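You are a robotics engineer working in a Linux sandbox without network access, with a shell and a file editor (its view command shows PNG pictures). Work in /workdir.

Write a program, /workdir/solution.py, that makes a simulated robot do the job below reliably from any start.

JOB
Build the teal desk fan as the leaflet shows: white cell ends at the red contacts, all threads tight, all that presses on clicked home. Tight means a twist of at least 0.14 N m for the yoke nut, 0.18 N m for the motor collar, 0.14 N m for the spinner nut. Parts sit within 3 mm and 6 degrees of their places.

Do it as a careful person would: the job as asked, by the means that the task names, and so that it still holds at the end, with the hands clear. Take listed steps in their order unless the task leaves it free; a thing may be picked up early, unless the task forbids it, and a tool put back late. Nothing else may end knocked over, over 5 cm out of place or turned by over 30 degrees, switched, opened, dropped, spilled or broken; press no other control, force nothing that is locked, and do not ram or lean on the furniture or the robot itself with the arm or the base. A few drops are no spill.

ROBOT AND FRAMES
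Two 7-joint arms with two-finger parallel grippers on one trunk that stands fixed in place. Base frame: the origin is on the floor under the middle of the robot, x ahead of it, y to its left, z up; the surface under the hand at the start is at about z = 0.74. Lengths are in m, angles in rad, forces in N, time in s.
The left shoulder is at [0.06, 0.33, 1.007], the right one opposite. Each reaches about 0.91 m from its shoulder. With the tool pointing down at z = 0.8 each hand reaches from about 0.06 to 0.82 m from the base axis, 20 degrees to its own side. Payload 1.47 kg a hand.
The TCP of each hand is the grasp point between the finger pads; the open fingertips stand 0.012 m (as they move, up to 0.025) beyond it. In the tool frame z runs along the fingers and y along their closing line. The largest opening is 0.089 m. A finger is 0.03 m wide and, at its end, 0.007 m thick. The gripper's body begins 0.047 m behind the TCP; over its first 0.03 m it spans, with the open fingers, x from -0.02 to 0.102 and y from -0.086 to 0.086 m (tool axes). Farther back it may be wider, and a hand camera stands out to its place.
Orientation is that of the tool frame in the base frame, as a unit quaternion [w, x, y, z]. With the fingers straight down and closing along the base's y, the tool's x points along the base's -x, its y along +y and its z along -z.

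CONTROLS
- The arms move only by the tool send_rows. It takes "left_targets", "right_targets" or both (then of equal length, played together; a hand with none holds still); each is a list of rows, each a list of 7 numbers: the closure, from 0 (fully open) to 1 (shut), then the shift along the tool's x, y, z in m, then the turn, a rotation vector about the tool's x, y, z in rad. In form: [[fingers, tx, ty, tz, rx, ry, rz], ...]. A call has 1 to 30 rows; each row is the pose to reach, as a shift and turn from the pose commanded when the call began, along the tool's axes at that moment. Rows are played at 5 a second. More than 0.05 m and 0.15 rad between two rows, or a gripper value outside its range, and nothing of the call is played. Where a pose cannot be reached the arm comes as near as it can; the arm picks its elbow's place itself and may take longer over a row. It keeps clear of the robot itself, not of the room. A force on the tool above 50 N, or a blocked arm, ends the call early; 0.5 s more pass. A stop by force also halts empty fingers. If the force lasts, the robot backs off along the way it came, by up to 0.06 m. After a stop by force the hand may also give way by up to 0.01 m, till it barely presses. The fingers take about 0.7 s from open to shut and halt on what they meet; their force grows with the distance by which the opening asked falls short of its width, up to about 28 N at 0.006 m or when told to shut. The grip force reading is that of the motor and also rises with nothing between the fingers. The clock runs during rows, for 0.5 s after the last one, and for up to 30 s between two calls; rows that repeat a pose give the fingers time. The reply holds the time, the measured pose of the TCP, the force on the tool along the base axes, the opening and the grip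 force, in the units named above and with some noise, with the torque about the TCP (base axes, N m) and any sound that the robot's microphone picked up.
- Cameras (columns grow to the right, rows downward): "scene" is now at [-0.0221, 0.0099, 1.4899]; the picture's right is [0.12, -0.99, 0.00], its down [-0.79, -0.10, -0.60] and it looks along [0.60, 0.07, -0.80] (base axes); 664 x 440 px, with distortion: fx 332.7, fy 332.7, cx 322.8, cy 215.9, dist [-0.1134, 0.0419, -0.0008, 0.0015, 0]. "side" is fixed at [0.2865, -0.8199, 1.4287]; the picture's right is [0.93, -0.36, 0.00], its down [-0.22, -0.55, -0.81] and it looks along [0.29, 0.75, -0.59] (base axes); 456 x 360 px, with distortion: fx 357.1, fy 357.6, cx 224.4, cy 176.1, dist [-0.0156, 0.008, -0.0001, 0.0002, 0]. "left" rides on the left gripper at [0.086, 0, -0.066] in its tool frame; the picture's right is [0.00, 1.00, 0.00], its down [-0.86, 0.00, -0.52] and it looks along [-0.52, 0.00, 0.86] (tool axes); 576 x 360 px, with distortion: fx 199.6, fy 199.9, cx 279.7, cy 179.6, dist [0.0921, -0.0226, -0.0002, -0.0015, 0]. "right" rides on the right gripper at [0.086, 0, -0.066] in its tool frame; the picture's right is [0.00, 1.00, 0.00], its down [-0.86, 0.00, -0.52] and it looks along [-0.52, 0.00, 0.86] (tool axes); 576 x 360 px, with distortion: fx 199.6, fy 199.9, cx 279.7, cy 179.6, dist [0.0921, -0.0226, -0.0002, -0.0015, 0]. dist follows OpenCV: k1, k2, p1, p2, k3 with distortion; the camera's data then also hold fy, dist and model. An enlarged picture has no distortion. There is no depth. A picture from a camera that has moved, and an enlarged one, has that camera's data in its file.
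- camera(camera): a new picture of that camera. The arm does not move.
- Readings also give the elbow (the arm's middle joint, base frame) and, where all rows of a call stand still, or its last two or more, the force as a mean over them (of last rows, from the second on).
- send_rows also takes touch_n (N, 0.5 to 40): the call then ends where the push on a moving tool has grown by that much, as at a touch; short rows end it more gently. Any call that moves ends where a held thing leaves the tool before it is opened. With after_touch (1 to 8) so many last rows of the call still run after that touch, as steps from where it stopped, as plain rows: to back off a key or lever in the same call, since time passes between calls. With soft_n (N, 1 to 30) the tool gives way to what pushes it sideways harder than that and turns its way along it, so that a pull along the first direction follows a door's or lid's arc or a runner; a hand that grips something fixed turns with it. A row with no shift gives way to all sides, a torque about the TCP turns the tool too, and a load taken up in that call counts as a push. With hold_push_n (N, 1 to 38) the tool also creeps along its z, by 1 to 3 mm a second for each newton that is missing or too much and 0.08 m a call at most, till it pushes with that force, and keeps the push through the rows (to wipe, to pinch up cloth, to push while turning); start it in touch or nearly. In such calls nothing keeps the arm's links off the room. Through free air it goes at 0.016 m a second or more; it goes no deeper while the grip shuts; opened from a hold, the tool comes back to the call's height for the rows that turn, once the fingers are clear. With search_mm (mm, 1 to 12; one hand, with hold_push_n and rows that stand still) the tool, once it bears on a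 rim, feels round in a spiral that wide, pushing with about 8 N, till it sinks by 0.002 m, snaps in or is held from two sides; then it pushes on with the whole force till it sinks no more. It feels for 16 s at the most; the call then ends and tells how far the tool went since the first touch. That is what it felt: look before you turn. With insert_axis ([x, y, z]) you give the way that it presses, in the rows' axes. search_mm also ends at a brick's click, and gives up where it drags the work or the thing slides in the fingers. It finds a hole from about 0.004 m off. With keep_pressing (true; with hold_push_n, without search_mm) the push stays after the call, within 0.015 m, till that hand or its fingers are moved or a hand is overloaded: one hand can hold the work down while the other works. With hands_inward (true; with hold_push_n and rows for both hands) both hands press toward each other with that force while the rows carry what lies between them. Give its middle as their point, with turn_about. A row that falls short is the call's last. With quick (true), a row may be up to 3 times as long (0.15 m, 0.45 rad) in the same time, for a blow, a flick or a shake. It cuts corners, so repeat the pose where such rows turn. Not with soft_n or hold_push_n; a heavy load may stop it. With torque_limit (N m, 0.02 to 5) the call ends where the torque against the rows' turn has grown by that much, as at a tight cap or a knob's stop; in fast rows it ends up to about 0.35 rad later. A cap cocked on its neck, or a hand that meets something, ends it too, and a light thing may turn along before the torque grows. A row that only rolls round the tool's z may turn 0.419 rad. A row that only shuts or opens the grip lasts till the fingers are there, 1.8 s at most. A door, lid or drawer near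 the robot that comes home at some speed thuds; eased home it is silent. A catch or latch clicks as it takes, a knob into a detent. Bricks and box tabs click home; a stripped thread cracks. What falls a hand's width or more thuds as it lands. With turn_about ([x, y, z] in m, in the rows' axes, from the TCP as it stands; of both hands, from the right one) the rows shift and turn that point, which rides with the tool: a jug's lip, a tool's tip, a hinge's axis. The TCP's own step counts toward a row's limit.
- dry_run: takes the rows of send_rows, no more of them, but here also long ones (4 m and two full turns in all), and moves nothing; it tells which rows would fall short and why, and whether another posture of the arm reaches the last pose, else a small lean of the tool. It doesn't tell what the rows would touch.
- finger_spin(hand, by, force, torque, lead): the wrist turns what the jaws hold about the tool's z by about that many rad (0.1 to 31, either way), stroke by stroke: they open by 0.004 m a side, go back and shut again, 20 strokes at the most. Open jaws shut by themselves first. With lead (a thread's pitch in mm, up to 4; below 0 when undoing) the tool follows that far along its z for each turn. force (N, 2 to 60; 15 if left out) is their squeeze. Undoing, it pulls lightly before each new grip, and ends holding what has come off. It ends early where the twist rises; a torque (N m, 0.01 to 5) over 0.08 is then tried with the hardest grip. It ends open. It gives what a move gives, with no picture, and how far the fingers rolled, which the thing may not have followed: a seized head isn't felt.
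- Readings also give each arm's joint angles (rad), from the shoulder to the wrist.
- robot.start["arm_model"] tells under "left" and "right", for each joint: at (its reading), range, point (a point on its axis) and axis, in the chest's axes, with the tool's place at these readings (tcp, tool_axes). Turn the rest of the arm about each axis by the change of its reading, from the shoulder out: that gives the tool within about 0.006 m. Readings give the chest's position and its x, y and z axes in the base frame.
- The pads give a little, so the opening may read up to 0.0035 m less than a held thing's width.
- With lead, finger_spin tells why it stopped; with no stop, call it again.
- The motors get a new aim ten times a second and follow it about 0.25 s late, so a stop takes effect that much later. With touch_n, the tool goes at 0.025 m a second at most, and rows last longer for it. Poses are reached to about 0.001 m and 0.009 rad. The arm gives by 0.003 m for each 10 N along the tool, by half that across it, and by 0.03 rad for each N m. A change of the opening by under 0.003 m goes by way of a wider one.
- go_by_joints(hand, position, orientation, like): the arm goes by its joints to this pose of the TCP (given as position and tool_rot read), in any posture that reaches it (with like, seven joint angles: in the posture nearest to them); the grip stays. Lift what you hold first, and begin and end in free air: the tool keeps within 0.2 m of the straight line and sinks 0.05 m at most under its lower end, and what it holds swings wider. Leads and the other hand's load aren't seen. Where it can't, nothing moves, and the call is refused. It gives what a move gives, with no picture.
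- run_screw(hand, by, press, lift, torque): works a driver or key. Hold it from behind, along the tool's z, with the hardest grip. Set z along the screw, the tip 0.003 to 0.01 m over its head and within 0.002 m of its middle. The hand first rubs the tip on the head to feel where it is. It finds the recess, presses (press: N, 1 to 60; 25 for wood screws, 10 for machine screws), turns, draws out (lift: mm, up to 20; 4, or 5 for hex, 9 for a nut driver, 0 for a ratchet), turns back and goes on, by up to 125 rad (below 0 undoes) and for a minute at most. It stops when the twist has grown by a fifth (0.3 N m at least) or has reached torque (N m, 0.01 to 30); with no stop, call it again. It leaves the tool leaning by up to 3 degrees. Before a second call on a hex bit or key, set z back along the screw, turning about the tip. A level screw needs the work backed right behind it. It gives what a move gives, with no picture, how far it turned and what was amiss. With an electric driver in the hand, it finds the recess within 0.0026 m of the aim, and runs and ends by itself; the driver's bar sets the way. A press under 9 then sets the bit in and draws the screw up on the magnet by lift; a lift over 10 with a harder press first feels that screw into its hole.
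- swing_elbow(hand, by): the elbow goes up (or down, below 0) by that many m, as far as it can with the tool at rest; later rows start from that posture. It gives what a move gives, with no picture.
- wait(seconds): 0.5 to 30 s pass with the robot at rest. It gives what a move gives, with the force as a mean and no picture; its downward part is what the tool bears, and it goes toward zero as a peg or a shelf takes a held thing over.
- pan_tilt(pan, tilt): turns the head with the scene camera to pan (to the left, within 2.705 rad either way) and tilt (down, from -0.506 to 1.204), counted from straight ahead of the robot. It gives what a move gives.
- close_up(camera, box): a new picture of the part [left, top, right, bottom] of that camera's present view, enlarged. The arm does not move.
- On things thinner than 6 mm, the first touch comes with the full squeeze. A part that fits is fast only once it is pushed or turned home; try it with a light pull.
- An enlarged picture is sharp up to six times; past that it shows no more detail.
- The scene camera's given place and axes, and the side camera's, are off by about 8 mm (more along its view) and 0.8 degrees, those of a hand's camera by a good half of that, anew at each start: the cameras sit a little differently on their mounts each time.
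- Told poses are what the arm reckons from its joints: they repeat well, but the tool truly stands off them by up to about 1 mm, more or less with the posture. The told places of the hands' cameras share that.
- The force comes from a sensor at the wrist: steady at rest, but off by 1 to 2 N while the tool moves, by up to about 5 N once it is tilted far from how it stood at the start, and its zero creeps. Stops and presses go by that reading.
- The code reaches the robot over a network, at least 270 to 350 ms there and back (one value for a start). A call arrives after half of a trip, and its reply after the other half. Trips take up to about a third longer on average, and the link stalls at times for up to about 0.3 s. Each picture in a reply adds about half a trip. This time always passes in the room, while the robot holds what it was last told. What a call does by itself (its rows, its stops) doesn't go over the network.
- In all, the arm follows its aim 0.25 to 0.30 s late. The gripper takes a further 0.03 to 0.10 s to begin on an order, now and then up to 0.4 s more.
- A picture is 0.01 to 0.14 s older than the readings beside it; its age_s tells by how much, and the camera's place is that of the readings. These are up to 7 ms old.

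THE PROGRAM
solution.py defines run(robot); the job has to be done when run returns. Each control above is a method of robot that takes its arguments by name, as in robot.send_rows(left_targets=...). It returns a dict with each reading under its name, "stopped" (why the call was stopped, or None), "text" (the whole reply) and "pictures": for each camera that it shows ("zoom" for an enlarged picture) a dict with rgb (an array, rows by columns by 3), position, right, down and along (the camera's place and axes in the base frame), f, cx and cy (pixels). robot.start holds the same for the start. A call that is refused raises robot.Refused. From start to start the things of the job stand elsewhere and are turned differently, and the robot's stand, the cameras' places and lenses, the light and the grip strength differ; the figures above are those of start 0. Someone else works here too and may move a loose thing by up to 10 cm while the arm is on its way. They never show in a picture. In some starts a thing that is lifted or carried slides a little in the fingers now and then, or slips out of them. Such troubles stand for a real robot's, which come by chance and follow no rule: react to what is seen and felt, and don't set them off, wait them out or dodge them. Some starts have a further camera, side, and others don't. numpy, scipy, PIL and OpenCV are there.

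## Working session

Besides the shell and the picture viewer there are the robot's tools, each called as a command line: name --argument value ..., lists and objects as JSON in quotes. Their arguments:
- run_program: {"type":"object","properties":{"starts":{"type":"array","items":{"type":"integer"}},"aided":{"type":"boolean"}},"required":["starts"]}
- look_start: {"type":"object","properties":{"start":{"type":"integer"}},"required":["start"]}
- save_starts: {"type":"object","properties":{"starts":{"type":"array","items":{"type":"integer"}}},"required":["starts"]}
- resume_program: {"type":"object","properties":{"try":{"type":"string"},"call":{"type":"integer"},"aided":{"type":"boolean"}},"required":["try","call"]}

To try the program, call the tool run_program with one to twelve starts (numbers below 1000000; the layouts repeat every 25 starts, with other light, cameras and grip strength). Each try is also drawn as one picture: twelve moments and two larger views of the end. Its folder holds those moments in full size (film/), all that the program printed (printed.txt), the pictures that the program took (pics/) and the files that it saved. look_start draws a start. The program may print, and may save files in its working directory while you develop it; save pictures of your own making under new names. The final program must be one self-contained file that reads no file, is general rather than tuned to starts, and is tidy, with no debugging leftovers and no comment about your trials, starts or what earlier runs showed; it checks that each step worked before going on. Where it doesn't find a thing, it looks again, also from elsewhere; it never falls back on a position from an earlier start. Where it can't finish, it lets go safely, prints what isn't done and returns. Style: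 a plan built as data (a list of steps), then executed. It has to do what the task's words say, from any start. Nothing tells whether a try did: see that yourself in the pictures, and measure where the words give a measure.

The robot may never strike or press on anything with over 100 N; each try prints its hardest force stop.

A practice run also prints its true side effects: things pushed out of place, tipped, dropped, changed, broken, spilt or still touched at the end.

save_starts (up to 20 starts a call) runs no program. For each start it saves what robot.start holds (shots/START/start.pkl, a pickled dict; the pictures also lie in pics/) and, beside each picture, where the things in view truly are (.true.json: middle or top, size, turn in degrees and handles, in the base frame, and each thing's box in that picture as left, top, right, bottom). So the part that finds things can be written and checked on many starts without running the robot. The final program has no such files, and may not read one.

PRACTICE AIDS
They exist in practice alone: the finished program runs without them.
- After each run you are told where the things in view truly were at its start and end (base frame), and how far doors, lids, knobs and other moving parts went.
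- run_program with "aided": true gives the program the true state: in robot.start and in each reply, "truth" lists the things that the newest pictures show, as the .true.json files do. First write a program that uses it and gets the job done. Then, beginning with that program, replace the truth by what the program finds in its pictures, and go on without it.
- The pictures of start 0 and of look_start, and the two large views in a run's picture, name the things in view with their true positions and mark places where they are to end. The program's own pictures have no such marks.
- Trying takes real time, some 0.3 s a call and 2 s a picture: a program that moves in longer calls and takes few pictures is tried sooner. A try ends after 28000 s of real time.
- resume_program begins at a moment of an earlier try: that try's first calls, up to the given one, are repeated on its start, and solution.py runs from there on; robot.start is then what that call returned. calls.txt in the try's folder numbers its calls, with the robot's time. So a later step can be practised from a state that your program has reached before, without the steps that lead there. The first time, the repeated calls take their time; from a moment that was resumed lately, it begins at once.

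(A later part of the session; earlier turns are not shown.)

```bash
cd /workdir/runs; grep -E "STEP|lower|press|after" 014_start6/log.txt | cut -c1-150 | head -150
```

```text
[10 9s] === STEP 0 base 
[43 96s] === STEP 1 weight 
[55 118s] lower [0.81 0.42 3.87] [0.6 0.3 0.6] [] stopped in row 7 (right hand): the force on the tool changed by as much as was asked; the commanded 
[56 119s] press 3.04 [0.71 0.32 3.87] [0.5 0.1 0.3] [] 
[57 120s] press 2.24 [0.71 0.32 3.77] [-0.1 -0.3  2.8] [] 
[63 128s] lower [0.56 0.43 3.74] [0.4 0.2 0.3] [] stopped in row 7 (right hand): the force on the tool changed by as much as was asked; the commanded 
[64 128s] press 2.94 [0.46 0.33 3.74] [0.3 0.5 0.7] [] 
[65 130s] press 2.09 [0.46 0.43 3.64] [-0.3 -0.3  2.9] [] 
[107 188s] lower [-0.16 -0.04  2.33] [-0.4  0.6 -1.3] [] None 
[108 189s] press 1.50 [-0.16 -0.04  2.03] [-0.5  0.3 -1.1] [] 
[109 190s] press 0.79 [-0.36 -0.14  0.93] [-0.6  0.  -1.2] [] 
[110 192s] press 0.09 [-0.06  0.06  0.53] [-0.6  0.4 -1.5] [] 
[111 192s] press -0.61 [-0.46  0.16 -0.47] [-0.5  0.3 -1.4] [] 
[112 194s] press -1.31 [-0.36  0.06 -0.47] [-0.4  0.  -0.6] [] 
[113 195s] press -2.07 [-0.26  0.06 -0.57] [-1.1  0.7  2.3] [] 
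[117 198s] after weight1 [-50.62  14.29   4.     0.     0.     1.22] [] 
[117 198s] === STEP 2 weight 
[144 246s] lower [0.09 0.01 1.69] [ 0.3  2.1 -0.6] [] None 
[145 248s] press 1.44 [-0.01 -0.09  0.89] [ 0.   0.9 -0.7] [] 
[146 248s] press 0.69 [-0.21 -0.19  0.39] [ 0.2  0.5 -0.6] [] 
[147 250s] press -0.07 [-0.21 -0.09  0.29] [-0.5 -0.7  2.7] [] 
[151 253s] after weight2 [  52.82   14.07    4.      0.      0.   3137.15] [] 
[151 253s] === STEP 3 cell 
[165 277s] lower [ 0.27 -0.13  6.97] [ 1.2  0.5 -0.7] [] stopped in row 8 (right hand): the force on the tool changed by as much as was asked; the com
[166 278s] press 6.26 [ 0.17 -0.13  6.97] [ 0.9  0.5 -0.9] [] 
[167 279s] press 5.56 [ 0.17 -0.03  6.97] [-0.1 -0.8  3. ] [] 
[168 280s] press 4.54 [ 0.27 -0.03  6.57] [-0.2 -1.3  4.9] [] 
[169 281s] press 3.33 [0.37 0.07 6.57] [-0.3 -1.7  5.2] [] 
[170 282s] press 2.09 [0.37 0.17 5.57] [-0.8 -2.5  7.2] [] 
[171 283s] press 0.65 [0.37 0.27 4.07] [ 0.3 -2.   6.1] [] 
[172 284s] press -0.68 [0.67 0.47 2.47] [-0.7 -1.8  5.8] [] 
[173 286s] press -1.98 [0.67 0.57 2.07] [ 0.5 -2.2  6.2] [] 
[174 287s] press -3.32 [0.37 0.87 0.77] [-0.2 -2.6  5.9] ['snap'] 
[178 291s] after cell1 [-0.78 -4.17  7.6   0.    0.    4.12] ['snap'] 
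[178 291s] === STEP 4 cell 
[193 314s] lower [0.29 0.37 6.47] [ 1.1  0.6 -1.9] [] stopped in row 9 (right hand): the force on the tool changed by as much as was asked; the comman
[194 315s] press 5.75 [0.29 0.47 6.47] [0.2 0.2 0.1] [] 
[195 316s] press 5.01 [0.29 0.47 6.47] [-0.1 -0.4  2.8] [] 
[196 318s] press 4.00 [0.39 0.57 6.27] [-0.4 -0.7  4.6] [] 
[197 319s] press 2.81 [0.79 0.57 5.87] [-1.2 -1.4  6.6] [] 
[198 320s] press 1.42 [0.79 0.67 5.77] [ 0.2 -1.8  7. ] [] 
[199 321s] press -0.01 [0.59 0.67 4.87] [-0.1  0.   5.8] [] 
[200 322s] press -1.32 [0.69 0.57 2.97] [0.2 0.  5.6] [] 
[201 323s] press -2.61 [0.49 0.77 1.67] [0.3 0.  5.9] ['snap'] 
[205 327s] after cell2 [  1.39  29.75   7.6    0.     0.   -11.26] ['snap'] 
[205 327s] === STEP 5 dial board 
[218 348s] lower [ 0.17 -0.28  2.78] [0.4 0.3 0.2] [] None 
[219 349s] press 1.49 [ 0.17 -0.28  1.88] [0.5 0.  0.1] [] 
[220 350s] press 0.79 [ 0.47 -0.08  1.08] [0.5 0.2 1.4] [] 
[221 351s] press -0.04 [ 0.47 -0.08  0.88] [ 0.1 -0.1  2.7] [] 
[222 352s] press -1.00 [ 0.47 -0.18 -0.02] [ 0.5 -0.9  4. ] ['snap'] 
[226 357s] after board [   -0.35   -42.01     8.      -0.      -0.   -3138.23] ['snap'] 
[226 357s] === STEP 6 shell 
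[239 382s] lower [-0.01 -0.07  2.13] [-0.6  0.1 -0.9] [] None 
[240 383s] press 1.50 [-0.11 -0.17  2.13] [-0.4  0.  -0.7] [] 
[241 384s] press 0.80 [-0.11  0.13  1.13] [-0.7  0.1  0.6] [] 
[242 385s] press -0.01 [-0.01  0.13  0.93] [-0.6  0.4  2. ] [] 
[243 386s] press -0.96 [-0.51  0.13 -0.07] [-1.7  0.8  3. ] ['snap'] 
[247 390s] after shell [ 0.39  0.25  7.    0.    0.   -2.03] ['snap'] 
[247 390s] === STEP 7 knob 
[260 411s] lower [-0.38 -0.14  2.07] [-0.7 -0.1 -0.1] [] None 
[261 412s] press 1.47 [-0.38 -0.04  2.07] [-0.5 -0.2 -0.3] [] 
[262 413s] press 0.76 [-0.38 -0.14  1.17] [-0.1 -0.1 -0.4] [] 
[263 414s] press 0.06 [-0.38  0.06 -0.03] [-2.7 -0.2 -0.2] ['snap'] 
[267 419s] after knob1 [ -22.19  -40.88   28.      0.      0.   2094.4 ] ['snap'] 
[267 419s] === STEP 8 knob 
[280 439s] lower [-0.1  -0.36  2.67] [0.1 0.6 0.1] [] None 
[281 440s] press 1.50 [-0.1  -0.26  1.57] [0.1 0.6 0.4] [] 
[282 441s] press 0.80 [-0.   -0.46  0.57] [0.2 0.3 1.4] [] 
[283 442s] press 0.01 [-0.1  -0.46  0.57] [0.2 0.4 0.7] [] 
[284 444s] press -0.71 [-0.1  -0.36 -0.23] [ 0.1 -3.8  2.1] ['snap'] 
[288 449s] after knob2 [  21.68  -42.3    28.      0.      0.   1309.  ] ['snap'] 
[288 449s] === STEP 9 yoke 
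[300 472s] lower [ 0.17 -0.59  4.74] [0.4 0.3 0. ] [] stopped in row 15 (right hand): the force on the tool changed by as much as was asked; the comma
[301 473s] press 3.99 [ 0.27 -0.49  4.74] [0.3 0.2 0.1] [] 
[302 474s] press 3.22 [ 0.37 -0.29  4.74] [-0.1 -2.2  3.4] [] 
[308 483s] lower [ 0.2  -0.67  4.  ] [ 0.3  0.4 -0.4] [] stopped in row 15 (right hand): the force on the tool changed by as much as was asked; the co
[309 484s] press 3.30 [ 0.3  -0.27  3.9 ] [ 0.7 -1.1  0. ] [] 
[310 486s] press 2.56 [ 0.3  -0.37  3.7 ] [ 0.5 -0.2 -0.2] [] 
[311 487s] press 1.84 [ 0.1  -0.37  2.6 ] [ 0.4  0.2 -0.3] [] 
[312 488s] press 1.13 [ 0.5  -0.77  1.3 ] [ 0.1 -0.1  0.4] [] 
[313 489s] press 0.35 [ 0.4  -0.77  1.2 ] [ 0.3  0.4 -0.1] [] 
[314 490s] press -0.38 [ 0.6  -0.77  0.9 ] [ 0.2 -2.7  2.4] [] 
[318 494s] after yoke [  -0.13   13.94   27.3     0.      0.   3135.64] [] 
[318 494s] === STEP 10 yoke nut 
[332 519s] lower [ 1.16  0.17 15.24] [0.4 0.  0.6] [] stopped in row 6 (right hand): the force on the tool changed by as much as was asked; the comman
[333 520s] press 14.48 [ 0.76  0.07 15.04] [ 1.6 -0.7  1.9] [] 
[334 521s] press 13.57 [ 0.16 -0.23 14.84] [ 1.  -0.5  2.7] [] 
[335 522s] press 12.58 [ 0.16 -0.33 12.04] [ 0.8  0.  -0.3] [] 
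[336 523s] press 11.88 [ 0.46 -0.13 11.54] [0.5 0.1 0.1] [] 
[337 524s] press 11.15 [ 0.36 -0.13 11.54] [ 0.2  0.4 -0.1] [] 
[338 525s] press 10.44 [ 0.46 -0.23 10.54] [ 0.6  0.2 -0.2] [] 
[339 526s] press 9.74 [ 0.66 -0.23  9.64] [0.7 0.3 0.5] [] 
[340 527s] press 8.97 [ 0.66 -0.23  9.64] [0.3 0.3 0.1] [] 
[341 528s] press 8.24 [ 0.16 -0.23  7.74] [ 0.6 -1.6 -1.4] [] 
[342 529s] press 7.54 [ 0.16 -0.13  7.74] [ 0.1 -0.3 -0.4] [] 
[343 530s] press 6.84 [ 0.26 -0.23  7.64] [-0.9  0.   2.2] [] 
[344 532s] press 5.90 [ 0.36 -0.23  7.64] [-0.6  0.4  2.7] [] 
[345 533s] press 4.91 [ 0.36 -0.13  7.64] [-1.2 -0.6  5. ] [] 
[390 662s] press -0.50 [1.46 0.17 2.54] [-0.4 -1.5  4.6] [] 
[391 663s] press -1.68 [1.46 0.37 2.54] [-1.  -2.4  6.8] [] 
[392 664s] press -3.08 [1.56 0.47 2.44] [-2.5 -4.2 11.8] [] 
[399 672s] after nut [  -0.52   13.73   32.9     0.      0.   1897.2 ] [] 
[399 672s] === STEP 11 drum 
[414 704s] lower [0.32 0.01 2.27] [ 0.1  0.2 -1.3] [] None 
[415 705s] press 1.47 [0.32 0.01 1.97] [ 0.   0.2 -1.3] [] 
[416 706s] press 0.74 [0.22 0.11 1.07] [ 0.1  0.2 -1.4] [] 
[417 707s] press 0.02 [-0.08  0.31  0.57] [-0.2  0.3 -1.2] [] 
[418 708s] press -0.72 [-0.08  0.31  0.27] [-0.5  0.8  1.8] [] 
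[422 712s] after drum [ 0.13 -0.6  65.8   0.    0.    2.72] [] 
[422 712s] === STEP 12 clip 
[436 736s] lower [ 1.1  -0.24  4.95] [0.6 0.  0.1] [] stopped in row 7 (right hand): the force on the tool changed by as much as was asked; the comman
[437 737s] press 4.24 [ 0.3  -0.24  4.65] [ 0.9 -0.5  1.8] [] 
[438 738s] press 3.34 [ 0.4  -0.04  4.45] [ 0.7 -2.4  2.8] [] 
[439 739s] press 2.34 [ 0.2  -0.34  2.05] [ 0.4 -1.1  0.6] [] 
[440 740s] press 1.56 [ 0.6  -0.14  1.85] [ 0.5 -1.5  0.5] [] 
[441 741s] press 0.79 [0.2  0.16 1.45] [ 0.3 -3.1  2.4] [] 
[442 742s] press -0.17 [ 0.7  -0.24  0.55] [ 0.7 -2.1  2.3] ['snap'] 
[446 746s] after clip1 [ -76.45   -0.29  105.5     0.      0.   3139.55] ['snap'] 
[446 746s] === STEP 13 clip 
[460 768s] lower [ 0.31 -0.58  1.82] [0.3 0.6 0.2] [] None 
[461 769s] press 1.47 [ 0.41 -0.38  2.12] [ 0.3  0.  -0.5] [] 
[462 770s] press 0.77 [ 0.51 -0.38  1.62] [0.6 0.5 1. ] [] 
[463 771s] press -0.04 [ 0.51 -0.28  1.42] [0.2 0.4 2.2] [] 
[464 772s] press -0.97 [ 0.51 -0.38  0.32] [ 0.3 -0.3  2.8] ['snap'] 
[468 776s] after clip2 [ 75.22   0.08 105.5    0.     0.     7.04] ['snap'] 
[468 776s] === STEP 14 motor 
[482 801s] lower [ 0.16 -0.19  2.25] [ 0.4  0.4 -0.8] [] None 
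[483 802s] press 1.48 [0.26 0.01 1.25] [ 0.4  0.4 -0.5] [] 
[484 803s] press 0.73 [0.26 0.01 1.35] [ 0.7  0.8 -1. ] [] 
[485 804s] press 0.03 [0.26 0.11 0.35] [ 0.6  0.8 -0.3] [] 
[486 805s] press -0.74 [0.36 0.11 0.35] [0.1 0.3 1.8] [] 
[490 810s] after motor [   0.57    0.08    3.5     0.      0.   3140.65] [] 
[490 810s] === STEP 15 collar 
[516 855s] lower [ 0.07 -0.23  8.38] [0.8 0.2 0.1] [] None 
[517 856s] press 7.97 [ 0.27 -0.23  7.68] [0.6 0.3 0. ] [] 
[518 857s] press 7.25 [ 0.07 -0.13  7.68] [ 0.6  0.5 -0.3] [] 
[519 858s] press 6.55 [-0.23 -0.33  6.18] [0.5 0.  0.3] [] 
[520 859s] press 5.80 [-0.23 -0.23  6.18] [ 0.5 -0.2 -0.2] [] 
[521 860s] press 5.10 [-0.23 -0.23  6.18] [ 0.3 -0.5  2.4] [] 
[522 861s] press 4.14 [-0.13 -0.13  6.08] [-0.2 -1.2  4.4] [] 
[537 915s] press -1.07 [1.37 0.27 0.88] [ 0.  -0.4  4.9] [] 
[538 916s] press -2.28 [1.67 0.37 0.68] [-0.6 -1.2  6.6] [] 
[539 918s] press -3.66 [1.47 0.47 0.68] [-0.3 -1.8  8.2] [] 
[545 924s] after collar [   0.7    -0.02    9.8     0.      0.   2709.  ] [] 
[545 924s] === STEP 16 impeller 
[559 949s] lower [-0.04  0.15  2.61] [ 0.2  0.2 -0.6] [] None 
[560 950s] press 1.50 [0.06 0.25 1.61] [ 0.1  0.3 -0.8] [] 
[561 952s] press 0.80 [-0.04  0.15  0.51] [ 0.2  0.2 -0.8] [] 
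[562 953s] press 0.10 [-0.04  0.15  0.61] [ 0.1  0.1 -0.7] [] 
```

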